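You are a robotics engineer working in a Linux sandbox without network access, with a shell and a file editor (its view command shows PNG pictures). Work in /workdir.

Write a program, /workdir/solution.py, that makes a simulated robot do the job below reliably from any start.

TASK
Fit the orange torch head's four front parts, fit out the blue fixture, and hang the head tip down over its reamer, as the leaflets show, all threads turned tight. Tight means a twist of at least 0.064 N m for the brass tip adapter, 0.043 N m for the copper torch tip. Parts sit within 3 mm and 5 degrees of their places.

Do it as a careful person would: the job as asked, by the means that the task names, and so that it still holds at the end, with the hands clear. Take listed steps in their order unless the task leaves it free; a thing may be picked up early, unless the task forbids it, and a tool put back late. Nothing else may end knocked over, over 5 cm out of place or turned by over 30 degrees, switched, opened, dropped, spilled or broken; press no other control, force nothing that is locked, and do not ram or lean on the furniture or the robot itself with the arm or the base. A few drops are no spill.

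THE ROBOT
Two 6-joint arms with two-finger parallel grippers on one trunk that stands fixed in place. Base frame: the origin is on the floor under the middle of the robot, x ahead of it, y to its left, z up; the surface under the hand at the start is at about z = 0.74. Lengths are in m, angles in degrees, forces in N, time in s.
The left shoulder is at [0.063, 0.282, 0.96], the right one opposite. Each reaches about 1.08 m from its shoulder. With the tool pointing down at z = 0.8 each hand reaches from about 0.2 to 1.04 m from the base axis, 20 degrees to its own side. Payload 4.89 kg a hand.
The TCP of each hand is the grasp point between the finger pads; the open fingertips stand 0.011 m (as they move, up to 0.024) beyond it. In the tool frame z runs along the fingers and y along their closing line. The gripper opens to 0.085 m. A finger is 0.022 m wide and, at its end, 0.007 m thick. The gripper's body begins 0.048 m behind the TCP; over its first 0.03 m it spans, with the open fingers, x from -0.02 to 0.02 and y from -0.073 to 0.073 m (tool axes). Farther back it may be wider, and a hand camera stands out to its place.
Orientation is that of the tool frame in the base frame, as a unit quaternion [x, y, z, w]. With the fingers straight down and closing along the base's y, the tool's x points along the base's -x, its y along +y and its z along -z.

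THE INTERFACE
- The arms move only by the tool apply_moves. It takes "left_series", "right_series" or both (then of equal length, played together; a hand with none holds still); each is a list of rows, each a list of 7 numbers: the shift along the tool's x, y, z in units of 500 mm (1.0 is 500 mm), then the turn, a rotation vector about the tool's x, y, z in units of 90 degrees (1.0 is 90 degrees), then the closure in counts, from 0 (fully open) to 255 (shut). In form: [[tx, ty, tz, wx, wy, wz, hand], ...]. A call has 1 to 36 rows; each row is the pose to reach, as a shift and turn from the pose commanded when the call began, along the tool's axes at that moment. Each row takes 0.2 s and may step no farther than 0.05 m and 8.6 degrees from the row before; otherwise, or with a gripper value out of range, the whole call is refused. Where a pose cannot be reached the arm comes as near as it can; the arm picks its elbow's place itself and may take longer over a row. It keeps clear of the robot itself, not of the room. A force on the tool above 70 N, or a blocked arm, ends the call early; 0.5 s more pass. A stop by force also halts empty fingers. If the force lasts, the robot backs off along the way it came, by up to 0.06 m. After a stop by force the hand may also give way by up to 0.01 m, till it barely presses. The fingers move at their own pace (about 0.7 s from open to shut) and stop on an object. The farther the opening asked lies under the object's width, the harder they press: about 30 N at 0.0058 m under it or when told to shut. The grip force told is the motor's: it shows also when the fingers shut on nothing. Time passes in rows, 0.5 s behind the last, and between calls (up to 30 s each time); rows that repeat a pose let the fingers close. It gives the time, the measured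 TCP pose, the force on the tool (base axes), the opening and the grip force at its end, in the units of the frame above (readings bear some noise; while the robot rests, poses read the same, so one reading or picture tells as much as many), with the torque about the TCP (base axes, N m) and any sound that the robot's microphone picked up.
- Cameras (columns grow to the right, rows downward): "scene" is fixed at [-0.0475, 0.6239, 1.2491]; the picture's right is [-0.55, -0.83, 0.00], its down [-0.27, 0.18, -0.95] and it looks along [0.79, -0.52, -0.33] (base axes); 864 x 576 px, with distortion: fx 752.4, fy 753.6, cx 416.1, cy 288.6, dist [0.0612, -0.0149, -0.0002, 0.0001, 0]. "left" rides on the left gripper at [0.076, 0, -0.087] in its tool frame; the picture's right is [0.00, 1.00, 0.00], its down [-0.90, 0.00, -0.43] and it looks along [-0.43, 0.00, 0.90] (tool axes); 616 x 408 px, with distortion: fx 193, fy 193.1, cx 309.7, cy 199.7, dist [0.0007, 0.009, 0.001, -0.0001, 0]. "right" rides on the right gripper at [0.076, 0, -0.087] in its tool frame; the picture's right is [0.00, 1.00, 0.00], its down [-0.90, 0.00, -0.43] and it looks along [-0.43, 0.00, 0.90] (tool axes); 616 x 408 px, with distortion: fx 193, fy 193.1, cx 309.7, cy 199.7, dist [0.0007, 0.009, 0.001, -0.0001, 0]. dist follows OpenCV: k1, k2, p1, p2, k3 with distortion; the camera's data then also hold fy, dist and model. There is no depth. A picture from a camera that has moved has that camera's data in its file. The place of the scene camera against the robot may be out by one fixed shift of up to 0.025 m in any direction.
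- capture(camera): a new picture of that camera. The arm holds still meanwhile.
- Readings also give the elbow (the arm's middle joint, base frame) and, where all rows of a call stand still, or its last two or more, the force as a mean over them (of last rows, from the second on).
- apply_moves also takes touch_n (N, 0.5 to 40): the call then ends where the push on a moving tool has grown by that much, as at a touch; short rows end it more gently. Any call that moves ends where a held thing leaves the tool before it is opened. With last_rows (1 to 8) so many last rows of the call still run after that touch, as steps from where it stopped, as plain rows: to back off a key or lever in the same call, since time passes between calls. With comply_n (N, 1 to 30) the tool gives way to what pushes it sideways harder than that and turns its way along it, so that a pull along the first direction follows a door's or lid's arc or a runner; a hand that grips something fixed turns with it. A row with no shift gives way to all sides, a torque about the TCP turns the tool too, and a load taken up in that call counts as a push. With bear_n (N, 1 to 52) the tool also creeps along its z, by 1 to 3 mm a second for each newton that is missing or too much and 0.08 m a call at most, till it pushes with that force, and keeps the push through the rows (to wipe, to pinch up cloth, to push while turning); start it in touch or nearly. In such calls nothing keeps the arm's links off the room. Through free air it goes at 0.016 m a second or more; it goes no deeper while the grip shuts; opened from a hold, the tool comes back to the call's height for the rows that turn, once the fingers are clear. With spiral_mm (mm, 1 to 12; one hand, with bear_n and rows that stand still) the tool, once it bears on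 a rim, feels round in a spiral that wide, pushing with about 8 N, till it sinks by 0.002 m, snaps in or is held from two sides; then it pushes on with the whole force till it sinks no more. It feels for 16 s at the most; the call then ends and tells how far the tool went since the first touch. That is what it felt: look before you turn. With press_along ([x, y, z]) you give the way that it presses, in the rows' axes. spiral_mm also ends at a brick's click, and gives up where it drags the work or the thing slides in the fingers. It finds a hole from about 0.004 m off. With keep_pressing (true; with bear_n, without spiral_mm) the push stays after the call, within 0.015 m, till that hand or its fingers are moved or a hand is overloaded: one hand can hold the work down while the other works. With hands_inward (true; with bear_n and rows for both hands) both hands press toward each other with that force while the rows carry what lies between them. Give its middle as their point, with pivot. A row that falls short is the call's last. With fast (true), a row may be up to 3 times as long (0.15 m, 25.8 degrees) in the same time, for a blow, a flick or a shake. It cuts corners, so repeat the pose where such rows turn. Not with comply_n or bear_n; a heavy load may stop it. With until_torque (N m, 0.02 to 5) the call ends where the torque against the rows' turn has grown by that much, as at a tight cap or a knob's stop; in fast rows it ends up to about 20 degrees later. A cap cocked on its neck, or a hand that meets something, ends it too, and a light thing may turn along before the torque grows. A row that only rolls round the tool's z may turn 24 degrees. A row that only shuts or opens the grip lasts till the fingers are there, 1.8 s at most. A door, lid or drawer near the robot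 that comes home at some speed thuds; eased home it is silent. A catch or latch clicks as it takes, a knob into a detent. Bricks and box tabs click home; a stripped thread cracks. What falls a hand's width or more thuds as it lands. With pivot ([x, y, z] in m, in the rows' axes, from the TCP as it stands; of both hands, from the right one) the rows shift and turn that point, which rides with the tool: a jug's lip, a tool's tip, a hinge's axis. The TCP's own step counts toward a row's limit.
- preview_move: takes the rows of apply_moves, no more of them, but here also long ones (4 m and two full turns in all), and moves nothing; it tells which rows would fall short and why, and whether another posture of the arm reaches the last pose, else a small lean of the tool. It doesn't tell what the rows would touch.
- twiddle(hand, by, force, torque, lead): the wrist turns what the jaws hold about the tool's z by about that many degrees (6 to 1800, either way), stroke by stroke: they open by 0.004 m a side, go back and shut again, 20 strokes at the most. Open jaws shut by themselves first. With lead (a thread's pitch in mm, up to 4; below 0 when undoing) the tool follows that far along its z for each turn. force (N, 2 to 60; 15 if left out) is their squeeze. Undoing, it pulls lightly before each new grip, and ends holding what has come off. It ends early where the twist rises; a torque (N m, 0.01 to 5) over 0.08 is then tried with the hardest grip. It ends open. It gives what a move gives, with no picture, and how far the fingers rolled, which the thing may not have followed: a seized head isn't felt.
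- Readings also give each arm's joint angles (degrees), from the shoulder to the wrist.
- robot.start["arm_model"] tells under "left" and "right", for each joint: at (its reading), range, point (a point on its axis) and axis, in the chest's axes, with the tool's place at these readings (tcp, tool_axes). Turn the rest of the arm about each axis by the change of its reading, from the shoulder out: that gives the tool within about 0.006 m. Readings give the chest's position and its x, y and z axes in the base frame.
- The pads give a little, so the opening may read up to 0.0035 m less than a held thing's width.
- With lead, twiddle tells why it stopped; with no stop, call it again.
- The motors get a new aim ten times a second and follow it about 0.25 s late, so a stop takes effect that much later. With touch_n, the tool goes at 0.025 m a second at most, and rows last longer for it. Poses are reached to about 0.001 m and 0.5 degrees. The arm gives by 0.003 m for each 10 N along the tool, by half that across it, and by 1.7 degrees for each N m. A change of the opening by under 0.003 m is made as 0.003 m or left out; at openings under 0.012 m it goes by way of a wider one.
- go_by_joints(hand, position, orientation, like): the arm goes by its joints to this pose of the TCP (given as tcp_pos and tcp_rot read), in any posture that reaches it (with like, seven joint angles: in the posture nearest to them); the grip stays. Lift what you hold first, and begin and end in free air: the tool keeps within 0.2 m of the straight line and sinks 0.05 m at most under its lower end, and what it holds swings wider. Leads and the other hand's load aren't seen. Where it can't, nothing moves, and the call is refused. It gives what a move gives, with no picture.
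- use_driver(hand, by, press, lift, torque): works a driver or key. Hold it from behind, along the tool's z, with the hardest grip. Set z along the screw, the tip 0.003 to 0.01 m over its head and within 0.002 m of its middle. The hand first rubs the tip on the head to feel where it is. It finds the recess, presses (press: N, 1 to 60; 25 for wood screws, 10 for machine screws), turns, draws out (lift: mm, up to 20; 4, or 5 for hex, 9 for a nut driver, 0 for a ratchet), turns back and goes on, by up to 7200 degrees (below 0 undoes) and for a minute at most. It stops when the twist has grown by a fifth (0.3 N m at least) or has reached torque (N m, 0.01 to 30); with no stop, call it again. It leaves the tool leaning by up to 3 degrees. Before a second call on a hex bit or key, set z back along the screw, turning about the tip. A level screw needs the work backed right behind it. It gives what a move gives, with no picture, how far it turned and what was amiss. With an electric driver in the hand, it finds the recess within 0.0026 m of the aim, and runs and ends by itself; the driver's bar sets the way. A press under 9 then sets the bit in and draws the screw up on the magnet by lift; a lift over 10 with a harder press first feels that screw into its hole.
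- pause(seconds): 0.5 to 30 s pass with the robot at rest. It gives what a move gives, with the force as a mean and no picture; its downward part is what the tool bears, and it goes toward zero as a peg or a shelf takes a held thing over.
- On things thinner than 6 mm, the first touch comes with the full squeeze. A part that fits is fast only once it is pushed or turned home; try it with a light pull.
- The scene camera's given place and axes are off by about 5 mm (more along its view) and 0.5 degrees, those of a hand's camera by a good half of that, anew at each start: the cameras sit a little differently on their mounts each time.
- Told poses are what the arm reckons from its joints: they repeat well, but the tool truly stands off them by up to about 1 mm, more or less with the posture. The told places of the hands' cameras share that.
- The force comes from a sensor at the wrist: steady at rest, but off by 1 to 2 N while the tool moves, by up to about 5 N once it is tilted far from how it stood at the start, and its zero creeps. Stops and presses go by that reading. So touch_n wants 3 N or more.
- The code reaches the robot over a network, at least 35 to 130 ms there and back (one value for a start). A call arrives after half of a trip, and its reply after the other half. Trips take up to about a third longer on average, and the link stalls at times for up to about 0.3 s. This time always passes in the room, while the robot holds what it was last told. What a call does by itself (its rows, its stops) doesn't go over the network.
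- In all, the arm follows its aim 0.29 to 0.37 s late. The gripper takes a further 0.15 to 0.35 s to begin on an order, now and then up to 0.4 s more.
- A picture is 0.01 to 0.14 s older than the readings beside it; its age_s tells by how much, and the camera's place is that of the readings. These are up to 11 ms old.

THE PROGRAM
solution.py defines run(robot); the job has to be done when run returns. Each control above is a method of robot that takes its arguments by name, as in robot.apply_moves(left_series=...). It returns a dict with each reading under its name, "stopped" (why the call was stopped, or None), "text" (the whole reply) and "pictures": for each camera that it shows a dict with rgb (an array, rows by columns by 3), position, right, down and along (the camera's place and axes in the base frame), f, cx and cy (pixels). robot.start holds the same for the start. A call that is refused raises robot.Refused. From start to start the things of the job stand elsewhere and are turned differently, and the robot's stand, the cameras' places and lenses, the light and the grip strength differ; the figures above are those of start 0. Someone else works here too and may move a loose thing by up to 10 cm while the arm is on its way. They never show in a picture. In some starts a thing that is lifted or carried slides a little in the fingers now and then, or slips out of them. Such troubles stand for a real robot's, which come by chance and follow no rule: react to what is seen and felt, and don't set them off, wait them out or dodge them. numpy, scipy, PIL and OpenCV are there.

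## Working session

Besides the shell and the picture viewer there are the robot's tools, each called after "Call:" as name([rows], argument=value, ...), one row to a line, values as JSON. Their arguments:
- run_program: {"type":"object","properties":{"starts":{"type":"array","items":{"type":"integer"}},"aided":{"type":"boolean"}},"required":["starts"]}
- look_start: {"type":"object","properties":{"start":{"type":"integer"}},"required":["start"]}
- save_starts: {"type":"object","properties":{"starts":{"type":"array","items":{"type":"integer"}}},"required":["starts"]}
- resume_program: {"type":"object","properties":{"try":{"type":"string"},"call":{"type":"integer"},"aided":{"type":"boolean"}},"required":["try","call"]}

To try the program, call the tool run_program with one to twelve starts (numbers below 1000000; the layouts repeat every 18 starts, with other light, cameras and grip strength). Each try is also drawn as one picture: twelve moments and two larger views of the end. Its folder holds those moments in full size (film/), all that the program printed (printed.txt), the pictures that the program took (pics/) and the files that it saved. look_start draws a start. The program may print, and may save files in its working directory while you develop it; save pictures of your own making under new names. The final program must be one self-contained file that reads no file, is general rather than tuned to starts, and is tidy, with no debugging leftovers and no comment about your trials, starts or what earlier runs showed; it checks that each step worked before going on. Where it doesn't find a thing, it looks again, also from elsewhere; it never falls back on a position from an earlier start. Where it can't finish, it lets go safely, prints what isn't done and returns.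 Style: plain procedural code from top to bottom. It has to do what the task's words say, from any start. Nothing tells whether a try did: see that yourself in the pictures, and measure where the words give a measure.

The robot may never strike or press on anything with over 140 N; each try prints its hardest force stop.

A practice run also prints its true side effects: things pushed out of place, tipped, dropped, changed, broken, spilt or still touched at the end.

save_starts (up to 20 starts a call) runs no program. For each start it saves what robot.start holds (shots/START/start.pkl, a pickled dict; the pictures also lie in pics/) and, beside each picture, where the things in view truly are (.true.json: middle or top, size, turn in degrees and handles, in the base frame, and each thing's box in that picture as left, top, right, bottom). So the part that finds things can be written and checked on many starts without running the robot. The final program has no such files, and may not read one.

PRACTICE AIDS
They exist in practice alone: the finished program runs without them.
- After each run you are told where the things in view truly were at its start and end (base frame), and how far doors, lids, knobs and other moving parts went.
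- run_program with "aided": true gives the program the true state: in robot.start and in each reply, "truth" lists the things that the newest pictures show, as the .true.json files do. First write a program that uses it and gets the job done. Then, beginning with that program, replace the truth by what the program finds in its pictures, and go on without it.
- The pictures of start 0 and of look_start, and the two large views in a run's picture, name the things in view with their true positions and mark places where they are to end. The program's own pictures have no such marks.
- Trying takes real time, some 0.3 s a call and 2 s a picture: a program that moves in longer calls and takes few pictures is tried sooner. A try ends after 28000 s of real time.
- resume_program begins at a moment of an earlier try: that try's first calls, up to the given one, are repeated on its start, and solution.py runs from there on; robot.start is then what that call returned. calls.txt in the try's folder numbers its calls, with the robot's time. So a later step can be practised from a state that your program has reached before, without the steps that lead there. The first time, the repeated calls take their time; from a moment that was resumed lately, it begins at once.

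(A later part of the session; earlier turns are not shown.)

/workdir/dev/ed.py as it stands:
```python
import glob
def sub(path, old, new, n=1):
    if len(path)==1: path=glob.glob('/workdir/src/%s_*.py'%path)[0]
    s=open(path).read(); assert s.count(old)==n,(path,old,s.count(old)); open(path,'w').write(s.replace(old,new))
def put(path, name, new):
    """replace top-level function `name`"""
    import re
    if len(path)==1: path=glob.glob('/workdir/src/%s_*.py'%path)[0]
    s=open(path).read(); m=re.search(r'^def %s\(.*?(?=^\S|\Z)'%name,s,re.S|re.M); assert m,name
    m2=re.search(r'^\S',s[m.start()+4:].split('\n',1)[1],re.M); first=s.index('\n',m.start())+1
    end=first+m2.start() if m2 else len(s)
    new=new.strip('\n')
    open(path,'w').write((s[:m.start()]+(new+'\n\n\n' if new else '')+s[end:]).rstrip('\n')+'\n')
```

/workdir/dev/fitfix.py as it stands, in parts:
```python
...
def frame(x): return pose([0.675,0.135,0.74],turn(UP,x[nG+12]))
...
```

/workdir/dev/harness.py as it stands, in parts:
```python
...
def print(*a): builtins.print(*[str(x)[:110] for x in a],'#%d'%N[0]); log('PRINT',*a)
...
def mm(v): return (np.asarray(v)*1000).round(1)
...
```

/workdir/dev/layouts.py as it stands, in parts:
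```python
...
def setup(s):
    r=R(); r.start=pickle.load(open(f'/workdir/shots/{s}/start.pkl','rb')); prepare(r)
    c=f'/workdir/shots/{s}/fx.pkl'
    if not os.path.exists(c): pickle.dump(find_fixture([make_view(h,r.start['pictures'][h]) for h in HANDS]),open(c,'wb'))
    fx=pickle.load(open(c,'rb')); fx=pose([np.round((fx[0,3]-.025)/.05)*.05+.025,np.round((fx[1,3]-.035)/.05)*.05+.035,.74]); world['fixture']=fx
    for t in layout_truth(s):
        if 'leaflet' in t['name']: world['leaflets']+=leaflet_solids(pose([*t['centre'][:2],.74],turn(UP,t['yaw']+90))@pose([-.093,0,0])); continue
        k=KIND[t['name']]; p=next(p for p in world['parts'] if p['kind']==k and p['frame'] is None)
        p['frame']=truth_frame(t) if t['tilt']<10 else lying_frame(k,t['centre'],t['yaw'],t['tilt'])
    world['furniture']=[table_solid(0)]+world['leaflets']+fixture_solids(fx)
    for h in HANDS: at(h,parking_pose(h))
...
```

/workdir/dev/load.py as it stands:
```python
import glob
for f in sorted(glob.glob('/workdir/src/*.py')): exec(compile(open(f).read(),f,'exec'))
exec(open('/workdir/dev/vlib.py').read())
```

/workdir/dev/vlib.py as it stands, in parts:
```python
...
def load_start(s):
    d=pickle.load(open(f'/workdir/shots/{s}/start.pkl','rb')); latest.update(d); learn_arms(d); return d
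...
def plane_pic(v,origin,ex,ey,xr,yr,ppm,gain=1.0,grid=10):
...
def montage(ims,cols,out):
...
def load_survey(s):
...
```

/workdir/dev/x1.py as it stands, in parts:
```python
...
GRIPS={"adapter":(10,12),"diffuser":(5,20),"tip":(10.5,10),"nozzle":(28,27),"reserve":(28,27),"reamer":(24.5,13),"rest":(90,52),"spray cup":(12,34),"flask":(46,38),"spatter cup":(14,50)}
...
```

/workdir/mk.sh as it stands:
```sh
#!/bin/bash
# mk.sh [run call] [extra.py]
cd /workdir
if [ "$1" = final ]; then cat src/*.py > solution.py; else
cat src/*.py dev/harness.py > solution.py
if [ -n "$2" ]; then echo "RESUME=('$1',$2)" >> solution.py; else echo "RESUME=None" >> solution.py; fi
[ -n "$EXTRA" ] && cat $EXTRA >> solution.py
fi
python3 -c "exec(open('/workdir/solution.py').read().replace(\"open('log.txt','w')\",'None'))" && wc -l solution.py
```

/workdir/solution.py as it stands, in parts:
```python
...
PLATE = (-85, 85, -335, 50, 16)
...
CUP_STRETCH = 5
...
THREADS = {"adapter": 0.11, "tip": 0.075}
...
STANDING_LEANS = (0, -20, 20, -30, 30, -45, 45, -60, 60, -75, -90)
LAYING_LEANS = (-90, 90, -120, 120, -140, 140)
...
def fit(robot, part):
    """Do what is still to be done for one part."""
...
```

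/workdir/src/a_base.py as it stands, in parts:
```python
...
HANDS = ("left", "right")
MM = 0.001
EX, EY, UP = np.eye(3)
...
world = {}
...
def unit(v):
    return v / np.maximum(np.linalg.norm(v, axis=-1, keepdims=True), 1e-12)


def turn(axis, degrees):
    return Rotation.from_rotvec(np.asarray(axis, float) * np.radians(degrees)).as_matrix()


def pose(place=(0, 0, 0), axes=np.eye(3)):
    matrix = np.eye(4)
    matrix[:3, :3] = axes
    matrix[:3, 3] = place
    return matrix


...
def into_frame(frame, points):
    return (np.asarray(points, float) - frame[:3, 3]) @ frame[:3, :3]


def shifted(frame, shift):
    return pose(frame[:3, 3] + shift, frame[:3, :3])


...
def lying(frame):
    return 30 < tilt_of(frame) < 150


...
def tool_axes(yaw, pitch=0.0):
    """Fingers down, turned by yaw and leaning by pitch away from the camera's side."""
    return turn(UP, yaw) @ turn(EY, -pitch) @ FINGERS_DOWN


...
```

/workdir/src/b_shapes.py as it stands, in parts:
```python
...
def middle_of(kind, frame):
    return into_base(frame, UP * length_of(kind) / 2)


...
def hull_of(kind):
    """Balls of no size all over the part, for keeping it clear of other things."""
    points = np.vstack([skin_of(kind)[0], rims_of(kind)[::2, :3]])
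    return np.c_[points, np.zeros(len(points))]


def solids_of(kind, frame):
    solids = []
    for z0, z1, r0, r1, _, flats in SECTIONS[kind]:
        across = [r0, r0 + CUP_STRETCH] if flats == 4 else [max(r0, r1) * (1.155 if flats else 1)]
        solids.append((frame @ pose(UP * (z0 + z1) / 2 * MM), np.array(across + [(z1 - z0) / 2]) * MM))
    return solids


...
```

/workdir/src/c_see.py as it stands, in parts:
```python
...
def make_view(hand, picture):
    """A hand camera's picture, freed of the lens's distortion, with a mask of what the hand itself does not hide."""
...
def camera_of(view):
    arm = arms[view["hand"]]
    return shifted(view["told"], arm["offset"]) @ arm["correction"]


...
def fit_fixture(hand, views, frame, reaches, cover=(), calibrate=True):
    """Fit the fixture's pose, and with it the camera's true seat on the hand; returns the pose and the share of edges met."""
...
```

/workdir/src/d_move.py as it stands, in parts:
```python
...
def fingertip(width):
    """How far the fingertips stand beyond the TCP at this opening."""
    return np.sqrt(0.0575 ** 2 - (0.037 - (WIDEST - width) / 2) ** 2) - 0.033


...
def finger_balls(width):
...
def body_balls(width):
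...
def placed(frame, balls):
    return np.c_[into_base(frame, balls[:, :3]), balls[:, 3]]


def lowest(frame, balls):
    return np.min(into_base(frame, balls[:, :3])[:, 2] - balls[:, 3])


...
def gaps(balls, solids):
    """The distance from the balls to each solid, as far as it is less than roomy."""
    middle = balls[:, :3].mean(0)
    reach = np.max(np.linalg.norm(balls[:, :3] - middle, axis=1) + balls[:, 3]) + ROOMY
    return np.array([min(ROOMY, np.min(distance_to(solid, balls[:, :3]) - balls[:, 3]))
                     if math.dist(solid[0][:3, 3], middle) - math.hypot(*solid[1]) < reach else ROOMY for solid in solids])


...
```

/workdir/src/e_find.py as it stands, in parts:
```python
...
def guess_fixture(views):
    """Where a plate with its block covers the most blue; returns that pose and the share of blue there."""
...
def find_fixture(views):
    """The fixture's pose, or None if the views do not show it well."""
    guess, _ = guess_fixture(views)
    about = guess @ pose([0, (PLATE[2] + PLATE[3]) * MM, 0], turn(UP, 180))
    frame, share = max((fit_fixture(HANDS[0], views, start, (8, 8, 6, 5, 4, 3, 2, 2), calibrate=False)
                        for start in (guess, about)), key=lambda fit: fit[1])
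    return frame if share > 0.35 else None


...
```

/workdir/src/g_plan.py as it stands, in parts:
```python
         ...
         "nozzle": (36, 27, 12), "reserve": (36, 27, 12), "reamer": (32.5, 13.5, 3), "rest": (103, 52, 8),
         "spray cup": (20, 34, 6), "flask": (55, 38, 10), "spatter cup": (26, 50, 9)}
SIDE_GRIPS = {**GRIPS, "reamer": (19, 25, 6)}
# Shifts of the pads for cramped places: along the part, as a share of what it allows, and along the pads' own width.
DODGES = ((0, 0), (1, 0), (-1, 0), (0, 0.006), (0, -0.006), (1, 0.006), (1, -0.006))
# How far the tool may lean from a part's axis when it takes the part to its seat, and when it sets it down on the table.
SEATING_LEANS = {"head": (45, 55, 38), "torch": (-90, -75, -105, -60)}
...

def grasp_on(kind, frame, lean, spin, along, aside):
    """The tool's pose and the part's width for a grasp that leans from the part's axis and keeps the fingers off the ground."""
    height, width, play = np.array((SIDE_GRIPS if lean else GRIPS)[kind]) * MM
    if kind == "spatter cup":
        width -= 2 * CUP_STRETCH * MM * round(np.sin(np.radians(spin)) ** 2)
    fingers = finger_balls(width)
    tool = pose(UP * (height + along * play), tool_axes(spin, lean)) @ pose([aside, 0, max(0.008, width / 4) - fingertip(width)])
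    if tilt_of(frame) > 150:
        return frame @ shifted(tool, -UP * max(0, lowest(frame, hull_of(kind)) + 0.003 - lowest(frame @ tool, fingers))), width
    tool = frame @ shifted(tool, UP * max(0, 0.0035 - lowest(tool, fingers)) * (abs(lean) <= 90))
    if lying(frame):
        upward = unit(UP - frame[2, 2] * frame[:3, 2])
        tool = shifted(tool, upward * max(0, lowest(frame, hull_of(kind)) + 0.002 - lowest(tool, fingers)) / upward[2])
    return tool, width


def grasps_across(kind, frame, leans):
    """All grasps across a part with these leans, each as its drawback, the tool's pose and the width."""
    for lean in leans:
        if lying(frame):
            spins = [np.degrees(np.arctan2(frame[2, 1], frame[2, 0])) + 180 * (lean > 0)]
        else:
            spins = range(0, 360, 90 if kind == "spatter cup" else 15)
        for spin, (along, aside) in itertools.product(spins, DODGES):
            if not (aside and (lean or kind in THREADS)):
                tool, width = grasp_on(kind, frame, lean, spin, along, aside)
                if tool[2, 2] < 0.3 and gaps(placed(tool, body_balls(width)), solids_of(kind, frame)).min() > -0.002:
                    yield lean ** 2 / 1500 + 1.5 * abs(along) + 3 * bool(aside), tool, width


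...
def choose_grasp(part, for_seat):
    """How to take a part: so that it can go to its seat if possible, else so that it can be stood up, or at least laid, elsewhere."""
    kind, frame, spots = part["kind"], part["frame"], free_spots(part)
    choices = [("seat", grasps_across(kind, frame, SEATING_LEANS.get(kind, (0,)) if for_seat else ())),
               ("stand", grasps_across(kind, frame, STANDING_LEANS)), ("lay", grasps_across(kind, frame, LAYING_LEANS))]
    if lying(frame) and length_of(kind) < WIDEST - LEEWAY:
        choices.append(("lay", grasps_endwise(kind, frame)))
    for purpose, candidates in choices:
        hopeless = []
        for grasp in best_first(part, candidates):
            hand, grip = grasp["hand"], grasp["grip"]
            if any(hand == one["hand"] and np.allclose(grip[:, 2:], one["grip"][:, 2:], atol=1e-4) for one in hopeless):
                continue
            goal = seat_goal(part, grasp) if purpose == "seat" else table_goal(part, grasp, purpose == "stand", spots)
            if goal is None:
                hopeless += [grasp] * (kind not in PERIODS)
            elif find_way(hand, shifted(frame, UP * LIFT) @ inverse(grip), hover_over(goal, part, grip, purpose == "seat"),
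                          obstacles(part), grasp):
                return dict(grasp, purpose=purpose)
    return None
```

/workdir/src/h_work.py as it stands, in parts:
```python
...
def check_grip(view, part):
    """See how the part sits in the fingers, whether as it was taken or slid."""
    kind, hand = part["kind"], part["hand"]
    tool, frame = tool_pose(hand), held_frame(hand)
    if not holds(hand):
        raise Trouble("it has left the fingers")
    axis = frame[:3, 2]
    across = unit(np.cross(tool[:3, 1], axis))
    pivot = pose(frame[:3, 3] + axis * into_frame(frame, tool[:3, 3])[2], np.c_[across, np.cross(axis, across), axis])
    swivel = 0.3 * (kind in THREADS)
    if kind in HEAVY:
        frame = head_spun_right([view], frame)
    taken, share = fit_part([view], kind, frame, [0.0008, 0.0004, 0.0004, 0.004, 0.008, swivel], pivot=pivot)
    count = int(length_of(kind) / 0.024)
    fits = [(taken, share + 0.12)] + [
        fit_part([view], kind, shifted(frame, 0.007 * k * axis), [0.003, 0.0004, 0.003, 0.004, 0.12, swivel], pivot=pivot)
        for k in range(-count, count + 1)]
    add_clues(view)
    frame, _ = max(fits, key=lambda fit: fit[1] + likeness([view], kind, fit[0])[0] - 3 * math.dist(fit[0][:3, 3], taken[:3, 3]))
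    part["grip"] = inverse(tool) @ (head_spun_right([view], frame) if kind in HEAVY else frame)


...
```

```bash
cd /workdir && cat > /tmp/a.py <<'EOF'
exec(open('/workdir/dev/layouts.py').read())
for s in range(20):
    d=load_start(s); V=[make_view(h,d['pictures'][h]) for h in HANDS]; g,b=guess_fixture(V)
    about = g @ pose([0, (PLATE[2] + PLATE[3]) * MM, 0], turn(UP, 180))
    r=[fit_fixture('left',V,st,(8,8,6,5,4,3,2,2),calibrate=False) for st in (g,about)]
    print(s,'%.2f'%b,' '.join('%.2f'%x[1] for x in r),mm(max(r,key=lambda x:x[1])[0][:2,3]),end=' | ')
setup(15); print()
for p in world['parts']:
    if p['frame'] is not None: print(p['kind'],mm(into_frame(world['fixture'],middle_of(p['kind'],p['frame']))),p['frame'][:3,2])
V0,V,T=load_survey(15); t=[t for t in T if 'torch tip' in t['name']][0]; c=np.array(t['centre'])
V.sort(key=lambda v:np.linalg.norm(camera_of(v)[:3,3]-c))
montage([plane_pic(v,c,EX,EY,(-70,70),(-70,70),3,grid=20) for v in V[:3]],3,'/workdir/v/a.png')
EOF
OMP_NUM_THREADS=1 python3 /tmp/a.py
```

```text
0 0.72 0.36 0.19 [769.5 184.7] | 1 0.79 0.39 0.16 [673.3 131.8] | 2 0.69 0.47 0.20 [723.9  36.3] | 3 0.75 0.40 0.22 [720.3 138.4] | 4 0.76 0.38 0.13 [577.  139.8] | 5 0.78 0.56 0.16 [674.1  82.2] | 6 0.77 0.30 0.15 [625.8 229.3] | 7 0.70 0.51 0.15 [625.5 132.4] | 8 0.72 0.61 0.17 [426.9 186.2] | 9 0.74 0.54 0.21 [771.5 135.9] | 10 0.75 0.49 0.19 [675.4 234.9] | 11 0.79 0.44 0.16 [725.7 186.2] | 12 0.65 0.49 0.24 [765.2 133.2] | 13 0.78 0.49 0.15 [672.6 233.1] | 14 0.69 0.48 0.20 [770.1 134.1] | 15 0.71 0.51 0.13 [623.9  36. ] | 16 0.74 0.57 0.20 [722.4  84.5] | 17 0.71 0.36 0.18 [719.6 133.6] | 18 0.76 0.42 0.15 [768.4 183.9] | 19 0.78 0.57 0.20 [676.2 137.9] | 
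head [ -0.   0. 113.] [0. 0. 1.]
adapter [-129.   41.   16.] [0. 0. 1.]
diffuser [ 10. 180.  11.] [0. 0. 1.]
tip [ 86.  200.    4.9] [-0.9659 -0.2588  0.    ]
nozzle [ 22. 273.  36.] [0. 0. 1.]
reamer [-42. 115.  19.] [0. 0. 1.]
rest [ 114. -280.   60.] [0. 0. 1.]
spray cup [ 119. -205.   13.] [0. 0. 1.]
flask [-160. -410.   46.] [0. 0. 1.]
spatter cup [-142. -300.   17.] [0. 0. 1.]
reserve [  41. -466.   36.] [0. 0. 1.]
reserve [ 106. -531.   36.] [0. 0. 1.]
reserve [ -70. -540.   36.] [0. 0. 1.]
(1260, 420)
```

View /workdir/v/a.png

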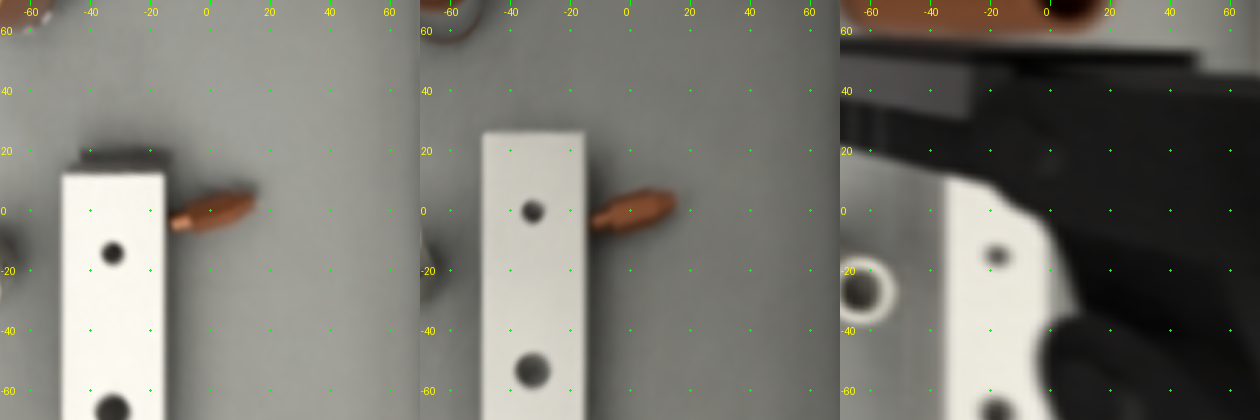

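```bash
cd /workdir && python3 - <<'EOF'
exec(open('dev/ed.py').read())
sub('g','''"spray cup": (20, 34, 6), "flask": (55, 38, 10), "spatter cup": (26, 50, 9)}
SIDE_GRIPS = {**GRIPS, "reamer": (19, 25, 6)}''','''"spray cup": (20, 34, 4.5), "flask": (55, 38, 8), "spatter cup": (26, 50, 7)}
SIDE_GRIPS = {**GRIPS, "adapter": (16, 12, 9), "diffuser": (11, 20, 7), "tip": (15, 10, 5.5), "reamer": (19, 24.5, 4.5)}''')
sub('g','(1, 0.006), (1, -0.006))','(1, 0.006), (1, -0.006))\nSIDE_DODGES = ((0, 0), (1, 0), (-1, 0), (2, 0), (-2, 0))')
put('g','grasp_on','''
def grasp_on(kind, frame, lean, spin, dodge, to_stand):
    """The tool's pose and the part's width for a grasp that leans from the part's axis and keeps the fingers off the ground."""
    height, width, play = np.array((SIDE_GRIPS if lean else GRIPS)[kind]) * MM
    if kind == "spatter cup":
        width -= 2 * CUP_STRETCH * MM * round(np.sin(np.radians(spin)) ** 2)
    fingers = finger_balls(width)
    tool = pose(UP * (height + dodge[0] * play), tool_axes(spin, lean)) @ pose([dodge[1], 0, max(0.008, width / 4) - fingertip(width)])
    tool = frame @ shifted(tool, UP * to_stand * max(0, 0.0035 - lowest(tool, fingers)))
    upward = unit(UP - lying(frame) * frame[2, 2] * frame[:3, 2])
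    return shifted(tool, upward * max(0, lowest(frame, hull_of(kind)) + 0.002 - lowest(tool, fingers)) / upward[2]), width
''')
put('g','grasps_across','''
def grasps_across(kind, frame, leans, to_stand):
    """All grasps across a part with these leans, each as its drawback, the tool's pose and the width."""
    for lean in leans:
        if lying(frame):
            spins = [np.degrees(np.arctan2(frame[2, 1], frame[2, 0])) + 180 * (lean > 0)]
        else:
            spins = range(0, 360, 90 if kind == "spatter cup" else 15)
        for spin, dodge in itertools.product(spins, SIDE_DODGES if lean else DODGES[:2] if kind in THREADS else DODGES):
            tool, width = grasp_on(kind, frame, lean, spin, dodge, to_stand)
            if tool[2, 2] < 0.3 and gaps(placed(tool, body_balls(width)), solids_of(kind, frame)).min() > -0.002:
                yield lean ** 2 / 1500 + 1.5 * dodge[0] ** 2 + 3 * bool(dodge[1]), tool, width
''')
sub('g','((0, 0), (1, 0), (-1, 0), (0, 0.006)','((0, 0), (1, 0), (0, 0.006)')
sub('g','''if for_seat else ())),
               ("stand", grasps_across(kind, frame, STANDING_LEANS)), ("lay", grasps_across(kind, frame, LAYING_LEANS))]''','''if for_seat else (), True)),
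               ("stand", grasps_across(kind, frame, STANDING_LEANS, True)), ("lay", grasps_across(kind, frame, LAYING_LEANS, False))]''')
sub('e','''    frame, share = max((fit_fixture(HANDS[0], views, start, (8, 8, 6, 5, 4, 3, 2, 2), calibrate=False)
                        for start in (guess, about)), key=lambda fit: fit[1])
    return frame if share > 0.35 else None''','''    (_, chance), (frame, share) = sorted((fit_fixture(HANDS[0], views, start, (8, 8, 6, 5, 4, 3, 2, 2), calibrate=False)
                                          for start in (guess, about)), key=lambda fit: fit[1])
    return frame if share > max(0.24, 1.4 * chance) else None''')
sub('h','share + 0.12','share + 0.18')
sub('dev/layouts.py',"fx=pickle.load(open(c,'rb'));","fx=pickle.load(open(c,'rb'));")
EOF
rm shots/6/fx.pkl; export OMP_NUM_THREADS=1; (timeout 560 python3 dev/layouts.py 2 6 7 > /tmp/o1.txt 2>&1 & timeout 500 python3 dev/layouts.py 15 8 13 > /tmp/o2.txt 2>&1; wait); cat /tmp/o1.txt /tmp/o2.txt; ./mk.sh
```

```text
2 ([0.725 0.035]): | tip L layEND c11 L stand45 c8 L c1 | reamer L lay120 c23 R stand-45 c8 L c1 | flask R stand20 c2 R c1 | torch L-75 c9
6 ([0.625 0.235]): | head L55 c10 | nozzle L stand20 c1 L c0 | torch L-75 c8
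7 ([0.625 0.135]): | reamer R stand60 c11 L c1 | torch L-75 c8
15 ([0.625 0.035]): | tip L lay-90 c14 L stand-45 c8 L c0 | torch L-75 c9
8 ([0.425 0.185]): | head L38 c2 | torch L-75 c8
13 ([0.675 0.235]): | head L lay90 c12 L45 c4 | torch L-75 c8
1867 solution.py
```

Call:
run_program(starts=[0,1,2,3,4,5,6,8,12,13,14,15], aided=true)

```text
start 0: the program ran to its end; ended at 1046 s after 329 calls; force stops 0; side effects: none; picture: runs/017_start0/film.png
truly, at the start (base frame, m): reamer middle [0.761, 0.333, 0.759], turned -47.0 degrees; head rest middle [0.625, -0.253, 0.8], turned 15.0 degrees; small oil flask middle [0.772, -0.245, 0.786], turned 35.0 degrees; yellow spatter cup middle [0.635, -0.097, 0.757], turned -88.0 degrees; silver reserve nozzle middle [0.655, -0.439, 0.776], turned -92.0 degrees; silver reserve nozzle middle [0.581, -0.033, 0.776], turned 162.0 degrees; silver reserve nozzle middle [0.847, -0.381, 0.776], turned 159.0 degrees; orange torch head middle [0.775, 0.185, 0.853], turned -90.0 degrees; brass spray cup middle [0.597, 0.1, 0.753], turned -115.0 degrees; brass tip adapter middle [0.664, 0.083, 0.756], turned 158.0 degrees; white gas diffuser middle [0.87, 0.283, 0.751], turned 155.0 degrees; copper torch tip middle [0.83, 0.375, 0.766], turned -90.0 degrees; copper torch nozzle middle [0.672, 0.211, 0.776], turned -141.0 degrees
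truly, at the end (base frame, m): reamer middle [0.8, 0.065, 0.832], turned -63.0 degrees; head rest middle [0.8, 0.065, 0.87], turned 44.0 degrees; small oil flask middle [0.822, -0.101, 0.802], turned 50.0 degrees; yellow spatter cup middle [0.732, -0.102, 0.773], turned -90.0 degrees; silver reserve nozzle middle [0.715, 0.038, 0.792], turned -47.0 degrees; silver reserve nozzle middle [0.715, 0.094, 0.792], turned 149.0 degrees; silver reserve nozzle middle [0.715, -0.019, 0.792], turned -156.0 degrees; orange torch head middle [0.801, 0.064, 1.005], turned 2.0 degrees; brass spray cup middle [0.8, -0.012, 0.823], turned -70.0 degrees; copper torch nozzle middle [0.801, 0.064, 0.894], turned 35.0 degrees
spray cup: stopped in row 4 (left hand): the held thing left the tool; the commanded pose is now the measured  #214
All done. #329

start 1: the simulator could not run this start; take another

start 2: the program ran to its end; ended at 1649 s after 433 calls; force stops 0; side effects: none; picture: runs/017_start2/film.png
truly, at the start (base frame, m): reamer middle [0.785, 0.127, 0.753], turned -25.0 degrees; head rest middle [0.858, -0.44, 0.8], turned -8.0 degrees; small oil flask middle [0.899, -0.06, 0.786], turned -60.0 degrees; yellow spatter cup middle [0.868, -0.203, 0.757], turned -42.0 degrees; silver reserve nozzle middle [0.591, -0.387, 0.776], turned 68.0 degrees; silver reserve nozzle middle [0.686, -0.503, 0.776], turned -92.0 degrees; silver reserve nozzle middle [0.77, -0.446, 0.776], turned -48.0 degrees; orange torch head middle [0.725, 0.035, 0.853], turned -90.0 degrees; brass spray cup middle [0.59, -0.1, 0.753], turned -118.0 degrees; brass tip adapter middle [0.581, -0.189, 0.756], turned -63.0 degrees; white gas diffuser middle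 [0.848, -0.001, 0.751], turned 6.0 degrees; copper torch tip middle [0.81, 0.151, 0.745], turned 11.0 degrees; copper torch nozzle middle [0.624, -0.008, 0.776], turned 140.0 degrees
truly, at the end (base frame, m): reamer middle [0.75, -0.085, 0.832], turned 117.0 degrees; head rest middle [0.75, -0.085, 0.87], turned 22.0 degrees; small oil flask middle [0.955, -0.097, 0.758], turned 76.0 degrees; yellow spatter cup middle [0.868, -0.203, 0.757], turned -42.0 degrees; silver reserve nozzle middle [0.591, -0.387, 0.776], turned 68.0 degrees; silver reserve nozzle middle [0.686, -0.503, 0.776], turned -92.0 degrees; silver reserve nozzle middle [0.77, -0.446, 0.776], turned -48.0 degrees; orange torch head middle [0.725, 0.035, 0.853], turned -92.0 degrees; brass spray cup middle [0.75, -0.162, 0.823], turned 46.0 degrees; copper torch tip middle [0.725, 0.035, 0.982], turned -17.0 degrees; copper torch nozzle middle [0.725, 0.035, 0.964], turned 140.0 degrees
solution.py:1842: RuntimeWarning: invalid value encountered in arcsin
  def gripstr(G): return '%s lean %.1f side %.1f'%(mm(G[:3,3]),np.degrees(np.arctan2(-G[0,2],-G[2,2])),np.degrees(np.arcsin(G[1,2])))
spray cup: stopped in row 5 (right hand): the held thing left the tool; the commanded pose is now the measured #248
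flask: stopped in row 7 (right hand): the held thing left the tool; the commanded pose is now the measured one #306
flask: no hand can take hold of it #320
flask: no hand can take hold of it #334
flask: no hand can take hold of it #348
flask: no hand can take hold of it #362
flask: no hand can take hold of it #376
flask: no hand can take hold of it #390
flask: no hand can take hold of it #404
flask: no hand can take hold of it #418
flask: no hand can take hold of it #432
Stopped: the flask could not be fitted #432
Not done: flask, spatter cup, reserve, reserve, reserve, torch #433

start 3: the program ran to its end; ended at 1611 s after 602 calls; force stops 0; side effects: none; picture: runs/017_start3/film.png
truly, at the start (base frame, m): reamer middle [0.771, 0.205, 0.759], turned 35.0 degrees; head rest middle [0.839, -0.211, 0.8], turned 33.0 degrees; small oil flask middle [0.607, -0.33, 0.786], turned 158.0 degrees; yellow spatter cup middle [0.921, 0.0, 0.757], turned 121.0 degrees; silver reserve nozzle middle [0.541, -0.08, 0.776], turned -103.0 degrees; silver reserve nozzle middle [0.622, -0.466, 0.776], turned 150.0 degrees; silver reserve nozzle middle [0.703, -0.382, 0.776], turned 71.0 degrees; orange torch head middle [0.725, 0.135, 0.853], turned -90.0 degrees; brass spray cup middle [0.607, -0.097, 0.753], turned -26.0 degrees; brass tip adapter middle [0.762, 0.402, 0.756], turned -123.0 degrees; white gas diffuser middle [0.653, 0.269, 0.751], turned 61.0 degrees; copper torch tip middle [0.78, 0.325, 0.766], turned -90.0 degrees; copper torch nozzle middle [0.59, 0.344, 0.776], turned 45.0 degrees
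truly, at the end (base frame, m): reamer middle [0.75, 0.015, 0.832], turned 110.0 degrees; head rest middle [0.75, 0.015, 0.87], turned 48.0 degrees; small oil flask middle [0.771, -0.15, 0.802], turned -67.0 degrees; yellow spatter cup middle [0.682, -0.152, 0.773], turned 90.0 degrees; silver reserve nozzle middle [0.665, -0.012, 0.792], turned -58.0 degrees; silver reserve nozzle middle [0.665, -0.068, 0.792], turned -168.0 degrees; silver reserve nozzle middle [0.665, 0.045, 0.792], turned 104.0 degrees; orange torch head middle [0.751, 0.015, 1.005], turned -12.0 degrees; brass spray cup middle [0.75, -0.062, 0.823], turned -22.0 degrees; copper torch nozzle middle [0.751, 0.015, 0.894], turned -165.0 degrees
spray cup: the fingers did not close on it #177
flask: it would not go onto its seat #341
spatter cup: it would not go onto its seat #500
All done. #602

start 4: the program did not end by itself; ended at 85 s after 41 calls; force stops 0; side effects: none; picture: runs/017_start4/film.png
truly, at the start (base frame, m): reamer middle [0.736, 0.17, 0.759], turned 121.0 degrees; head rest middle [0.692, -0.02, 0.8], turned -121.0 degrees; small oil flask middle [0.443, -0.07, 0.786], turned 172.0 degrees; yellow spatter cup middle [0.469, -0.304, 0.757], turned 91.0 degrees; silver reserve nozzle middle [0.615, -0.382, 0.776], turned 2.0 degrees; silver reserve nozzle middle [0.565, -0.348, 0.776], turned 2.0 degrees; silver reserve nozzle middle [0.698, -0.29, 0.776], turned -133.0 degrees; orange torch head middle [0.478, 0.287, 0.766], turned 39.0 degrees; brass spray cup middle [0.474, -0.224, 0.753], turned -166.0 degrees; brass tip adapter middle [0.443, 0.328, 0.746], turned 105.0 degrees; white gas diffuser middle [0.424, 0.025, 0.751], turned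 -92.0 degrees; copper torch tip middle [0.63, 0.325, 0.766], turned -90.0 degrees; copper torch nozzle middle [0.724, 0.229, 0.776], turned 54.0 degrees; fixture leaflet middle [0.864, -0.34, 0.873], turned -94.0 degrees; torch head leaflet middle [0.876, 0.341, 0.873], turned -92.0 degrees
truly, at the end (base frame, m): reamer middle [0.736, 0.17, 0.759], turned 121.0 degrees; head rest middle [0.692, -0.02, 0.8], turned -121.0 degrees; small oil flask middle [0.443, -0.07, 0.786], turned 172.0 degrees; yellow spatter cup middle [0.469, -0.304, 0.757], turned 91.0 degrees; silver reserve nozzle middle [0.615, -0.382, 0.776], turned 2.0 degrees; silver reserve nozzle middle [0.565, -0.348, 0.776], turned 2.0 degrees; silver reserve nozzle middle [0.698, -0.29, 0.776], turned -133.0 degrees; orange torch head middle [0.478, 0.287, 0.766], turned 39.0 degrees; brass spray cup middle [0.474, -0.224, 0.753], turned -166.0 degrees; brass tip adapter middle [0.443, 0.328, 0.746], turned 105.0 degrees; white gas diffuser middle [0.424, 0.025, 0.751], turned -92.0 degrees; copper torch tip middle [0.63, 0.325, 0.766], turned -90.0 degrees; copper torch nozzle middle [0.724, 0.229, 0.776], turned 54.0 degrees; torch head leaflet middle [0.876, 0.341, 0.873], turned -92.0 degrees

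start 5: the simulator could not run this start; take another

start 6: the simulator could not run this start; take another

start 8: the simulator could not run this start; take another

start 12: the simulator could not run this start; take another

start 13: the simulator could not run this start; take another

start 14: the program ran to its end; ended at 1173 s after 355 calls; force stops 0; side effects: none; picture: runs/017_start14/film.png
truly, at the start (base frame, m): reamer middle [0.773, 0.278, 0.753], turned 63.0 degrees; head rest middle [0.696, -0.351, 0.8], turned 82.0 degrees; small oil flask middle [0.79, -0.365, 0.786], turned 41.0 degrees; yellow spatter cup middle [0.65, -0.465, 0.757], turned -169.0 degrees; silver reserve nozzle middle [0.58, -0.181, 0.776], turned -159.0 degrees; silver reserve nozzle middle [0.877, -0.44, 0.776], turned 106.0 degrees; silver reserve nozzle middle [0.639, -0.026, 0.776], turned -177.0 degrees; orange torch head middle [0.775, 0.135, 0.853], turned -90.0 degrees; brass spray cup middle [0.907, -0.146, 0.753], turned 65.0 degrees; brass tip adapter middle [1.002, 0.051, 0.756], turned -4.0 degrees; white gas diffuser middle [0.567, 0.286, 0.751], turned -103.0 degrees; copper torch tip middle [0.825, 0.363, 0.754], turned -81.0 degrees; copper torch nozzle middle [0.737, 0.404, 0.776], turned 59.0 degrees
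truly, at the end (base frame, m): reamer middle [0.8, 0.015, 0.832], turned -140.0 degrees; head rest middle [0.799, 0.015, 0.87], turned 93.0 degrees; small oil flask middle [0.822, -0.15, 0.802], turned 56.0 degrees; yellow spatter cup middle [0.731, -0.152, 0.773], turned 90.0 degrees; silver reserve nozzle middle [0.714, -0.069, 0.792], turned -129.0 degrees; silver reserve nozzle middle [0.714, -0.012, 0.792], turned 166.0 degrees; silver reserve nozzle middle [0.715, 0.045, 0.792], turned 168.0 degrees; orange torch head middle [0.8, 0.014, 1.005], turned 2.0 degrees; brass spray cup middle [0.8, -0.062, 0.823], turned 94.0 degrees; copper torch nozzle middle [0.8, 0.014, 0.894], turned -164.0 degrees
All done. #355

start 15: the program did not end by itself; ended at 86 s after 41 calls; force stops 0; side effects: none; picture: runs/017_start15/film.png
truly, at the start (base frame, m): reamer middle [0.583, 0.15, 0.759], turned 66.0 degrees; head rest middle [0.739, -0.245, 0.8], turned -6.0 degrees; small oil flask middle [0.465, -0.375, 0.786], turned -37.0 degrees; yellow spatter cup middle [0.483, -0.265, 0.757], turned 126.0 degrees; silver reserve nozzle middle [0.666, -0.431, 0.776], turned 20.0 degrees; silver reserve nozzle middle [0.731, -0.496, 0.776], turned 64.0 degrees; silver reserve nozzle middle [0.555, -0.505, 0.776], turned -33.0 degrees; orange torch head middle [0.625, 0.035, 0.853], turned -90.0 degrees; brass spray cup middle [0.744, -0.17, 0.753], turned -153.0 degrees; brass tip adapter middle [0.496, 0.076, 0.756], turned 136.0 degrees; white gas diffuser middle [0.635, 0.215, 0.751], turned -98.0 degrees; copper torch tip middle [0.711, 0.235, 0.745], turned -75.0 degrees; copper torch nozzle middle [0.647, 0.308, 0.776], turned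 17.0 degrees; torch head leaflet middle [0.881, 0.205, 0.873], turned -89.0 degrees
truly, at the end (base frame, m): reamer middle [0.583, 0.15, 0.759], turned 66.0 degrees; head rest middle [0.739, -0.245, 0.8], turned -6.0 degrees; small oil flask middle [0.465, -0.375, 0.786], turned -37.0 degrees; yellow spatter cup middle [0.483, -0.265, 0.757], turned 126.0 degrees; silver reserve nozzle middle [0.666, -0.431, 0.776], turned 20.0 degrees; silver reserve nozzle middle [0.731, -0.496, 0.776], turned 64.0 degrees; silver reserve nozzle middle [0.555, -0.505, 0.776], turned -33.0 degrees; orange torch head middle [0.625, 0.035, 0.853], turned -90.0 degrees; brass spray cup middle [0.744, -0.17, 0.753], turned -153.0 degrees; brass tip adapter middle [0.496, 0.076, 0.756], turned 136.0 degrees; white gas diffuser middle [0.635, 0.215, 0.751], turned -98.0 degrees; copper torch tip middle [0.711, 0.235, 0.745], turned -75.0 degrees; copper torch nozzle middle [0.647, 0.308, 0.776], turned 17.0 degrees; torch head leaflet middle [0.881, 0.205, 0.873], turned -89.0 degrees
```

```bash
cd /workdir; free -m; cat /sys/fs/cgroup/memory.max /sys/fs/cgroup/memory.peak /sys/fs/cgroup/memory.events 2>/dev/null; nproc; ls runs | grep 017; for s in 4 15; do ls runs/017_start$s; tail -3 runs/017_start$s/log.txt | cut -c1-200; cat runs/017_start$s/printed.txt; tail -2 runs/017_start$s/calls.txt; done; for s in 0 2 3 14; do grep -E "^MARK" runs/017_start$s/log.txt | head -1;  tail -1 runs/017_start$s/log.txt; done
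```

```text
               total        used        free      shared  buff/cache   available
Mem:            3984         351        3620          13         232        3633
Swap:              0           0           0
2
017_start0
017_start1
017_start12
017_start13
017_start14
017_start15
017_start2
017_start3
017_start4
017_start5
017_start6
017_start8
calls.txt
film
film.png
log.txt
pics
printed.txt
solution.py
   #39 capture left
   #40 t85  l n11 [0.7343, 0.1647, 0.9136] F[-1.2, -0.7, 1.8] w14.0 g0 
   #41 capture left
40 84.9 s apply_moves
41 84.9 s capture
calls.txt
film
film.png
log.txt
pics
printed.txt
solution.py
   #39 capture left
   #40 t86  l n10 [0.7846, 0.0648, 0.9147] F[0.9, -0.2, 0.3] w14.5 g0 
   #41 capture left
40 85.6 s apply_moves
41 85.6 s capture
MARK adapter 47 real 881
END real 2205
MARK adapter 53 real 1392
END real 2658
MARK adapter 47 real 1319
END real 2716
MARK adapter 59 real 1389
END real 2301
```

```bash
cd /workdir && for s in 0 2; do grep -B9 -A2 "^PRINT.*left the tool" runs/017_start$s/log.txt | cut -c1-190; done; grep -B10 -A8 "^PRINT.*did not close" runs/017_start3/log.txt | cut -c1-190
```

```text
   #207 t703  l n1 [0.7993, -0.0131, 0.8465] F[0.2, 0.1, 0.1] w46.0 g0 
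   #208 t705  l n5 [0.7993, -0.0128, 0.8963] F[-0.2, -0.2, -0.5] w46.0 g0 
   #209 t707  l n3 [0.7992, -0.0138, 0.8901] F[0.1, 0.1, 0.1] w46.0 g0 
   #210 capture left
  seated spray cup share 0.75 [0.7 0.4 1.4] [799.6 -13.7 824.4] tilt 0.2 az 62 ERR [-0.4 -1.7  0.4] true tilt 0
   #211 t710  l n3 [0.7993, -0.0138, 0.8781] F[-0.6, 0.1, 0.4] w24.0 g0 
   #212 t716 {'touch_n': 4} l n35 [0.7995, -0.0139, 0.8602] F[0.4, 0.1, 1.4] w24.0 g0 stopped in row 27 (left hand): TOUCH
   #213 t719 {'bear_n': 22} l n10 [0.7999, -0.0141, 0.8581] F[-3.6, 1.6, 21.4] w26.8 g2 heard: snap
   #214 t721  l n5 [0.7994, -0.0136, 0.8824] F[0.2, 0.2, -0.3] w23.6 g0 stopped in row 4 (left hand): the held thing left the tool
PRINT spray cup: stopped in row 4 (left hand): the held thing left the tool; the commanded pose is now the measured one
MARK spray cup 214 real 1846
   #215 t723  l n3 [0.7995, -0.0134, 0.8907] F[0.0, 0.0, -0.7] w23.6 g0 
  grasp spray cup seat right cost 0.4 room 0.02 [ 0.   0.  34.8] lean -0.0 side -0.0
   #242 t954  r n11 [0.5889, -0.0999, 0.8258] F[0.2, -0.6, 0.1] w54.0 g0 
   #243 capture right
  pregrasp spray cup like 0.66 moved [ 0.6  0.1 -0. ] [ 590.7 -100.2  753.2] tilt 0.0 az 36 ERR [ 0.7 -0.2  0.2] true tilt 0
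   #244 t956  r n3 [0.5894, -0.0998, 0.8058] F[0.0, 0.5, 0.6] w54.0 g0 
   #245 t959 {'touch_n': 6} r n8 [0.5897, -0.0995, 0.7748] F[0.3, -0.2, 0.4] w54.0 g0 
   #246 t962  r n1 [0.5898, -0.0995, 0.7745] F[-0.4, 0.1, 0.8] w33.6 g25 
   #247 t964  r n5 [0.5894, -0.0994, 0.8097] F[0.3, -0.6, -1.1] w33.6 g25 
   #248 t966  r n13 [0.597, -0.1011, 0.9643] F[0.0, -0.5, 0.7] w0.0 g20 stopped in row 5 (right hand): the held thing left the tool
PRINT spray cup: stopped in row 5 (right hand): the held thing left the tool; the commanded pose is now the measured one
   #249 t968 pause{'seconds': 1.0} l n0 [0.3997, 0.5202, 1.1182] F[-0.6, 1.1, 0.3] w26.0 g0 
MARK spray cup 249 real 2036
--
  grasp flask stand right cost 2.1 room 0.02 [18.8  0.  65.1] lean 20.0 side 0.0
   #300 t1112  r n11 [0.8778, -0.0804, 0.8759] F[1.1, -0.8, -0.5] w58.4 g0 
   #301 capture right
  pregrasp flask like 0.56 moved [ 0.8  0.2 -0. ] [900.4 -59.9 786.1] tilt 0.0 az 162 ERR [1.4 0.1 0.1] true tilt 0
   #302 t1115  r n3 [0.8828, -0.0753, 0.857] F[0.9, -0.3, -0.2] w58.4 g0 
   #303 t1119 {'touch_n': 6} r n14 [0.8965, -0.063, 0.807] F[1.4, 0.3, -0.6] w58.4 g0 
   #304 t1122  r n1 [0.8964, -0.063, 0.807] F[0.9, 0.2, -0.3] w37.2 g25 
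   #305 t1124  r n6 [0.8963, -0.0628, 0.8419] F[0.3, 0.4, -1.8] w37.2 g24 
   #306 t1127  r n25 [0.8969, -0.0624, 1.0697] F[1.7, 0.5, -1.3] w8.4 g2 heard: thud | stopped in row 7 (right hand): the held thing left the tool
PRINT flask: stopped in row 7 (right hand): the held thing left the tool; the commanded pose is now the measured one
   #307 t1129 pause{'seconds': 1.0} l n0 [0.3998, 0.5202, 1.1184] F[-0.7, 1.2, 0.2] w26.0 g0 
MARK flask 307 real 2194
  grasp spray cup seat left cost 0.3 room 0.02 [-0.   0.  34.8] lean 0.0 side 0.0
   #170 t710  r n26 [0.4018, -0.5201, 1.1205] F[1.1, -1.1, 0.4] w64.3 g0 
   #171 t717  l n29 [0.6067, -0.0974, 0.8256] F[0.5, 0.1, 0.3] w53.6 g0 
   #172 capture left
  pregrasp spray cup like 0.69 moved [0.1 0.4 0. ] [606.8 -96.9 753. ] tilt 0.0 az -30 ERR [-0.2  0.1 -0. ] true tilt 0
   #173 t720  l n3 [0.6069, -0.0971, 0.8059] F[-0.2, -0.8, -0.1] w53.6 g0 
   #174 t722 {'touch_n': 6} l n8 [0.607, -0.0965, 0.7746] F[0.1, -0.5, 0.2] w53.6 g0 
   #175 t724  l n1 [0.6071, -0.0966, 0.7747] F[0.2, -0.4, 0.2] w0.0 g26 
   #176 t726  l n1 [0.6071, -0.0966, 0.7747] F[0.2, -0.4, 0.2] w54.0 g0 
   #177 t728  l n3 [0.6064, -0.0971, 0.8248] F[0.1, -0.5, -0.2] w54.0 g0 
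PRINT spray cup: the fingers did not close on it
MARK spray cup 177 real 1799
   #178 t734  l n29 [0.4008, 0.5203, 1.118] F[0.3, -0.2, -0.3] w54.0 g0 
   #179 t740  r n19 [0.6019, -0.1281, 0.9035] F[0.8, -1.2, -0.6] w14.4 g0 
   #180 capture right
   #181 t745  r n16 [0.6381, -0.0964, 0.9041] F[1.1, -0.4, 0.2] w14.4 g0 
   #182 capture right
   #183 t750  r n16 [0.6015, -0.0654, 0.9037] F[1.7, -1.0, 0.2] w14.4 g0 
   #184 capture right
```

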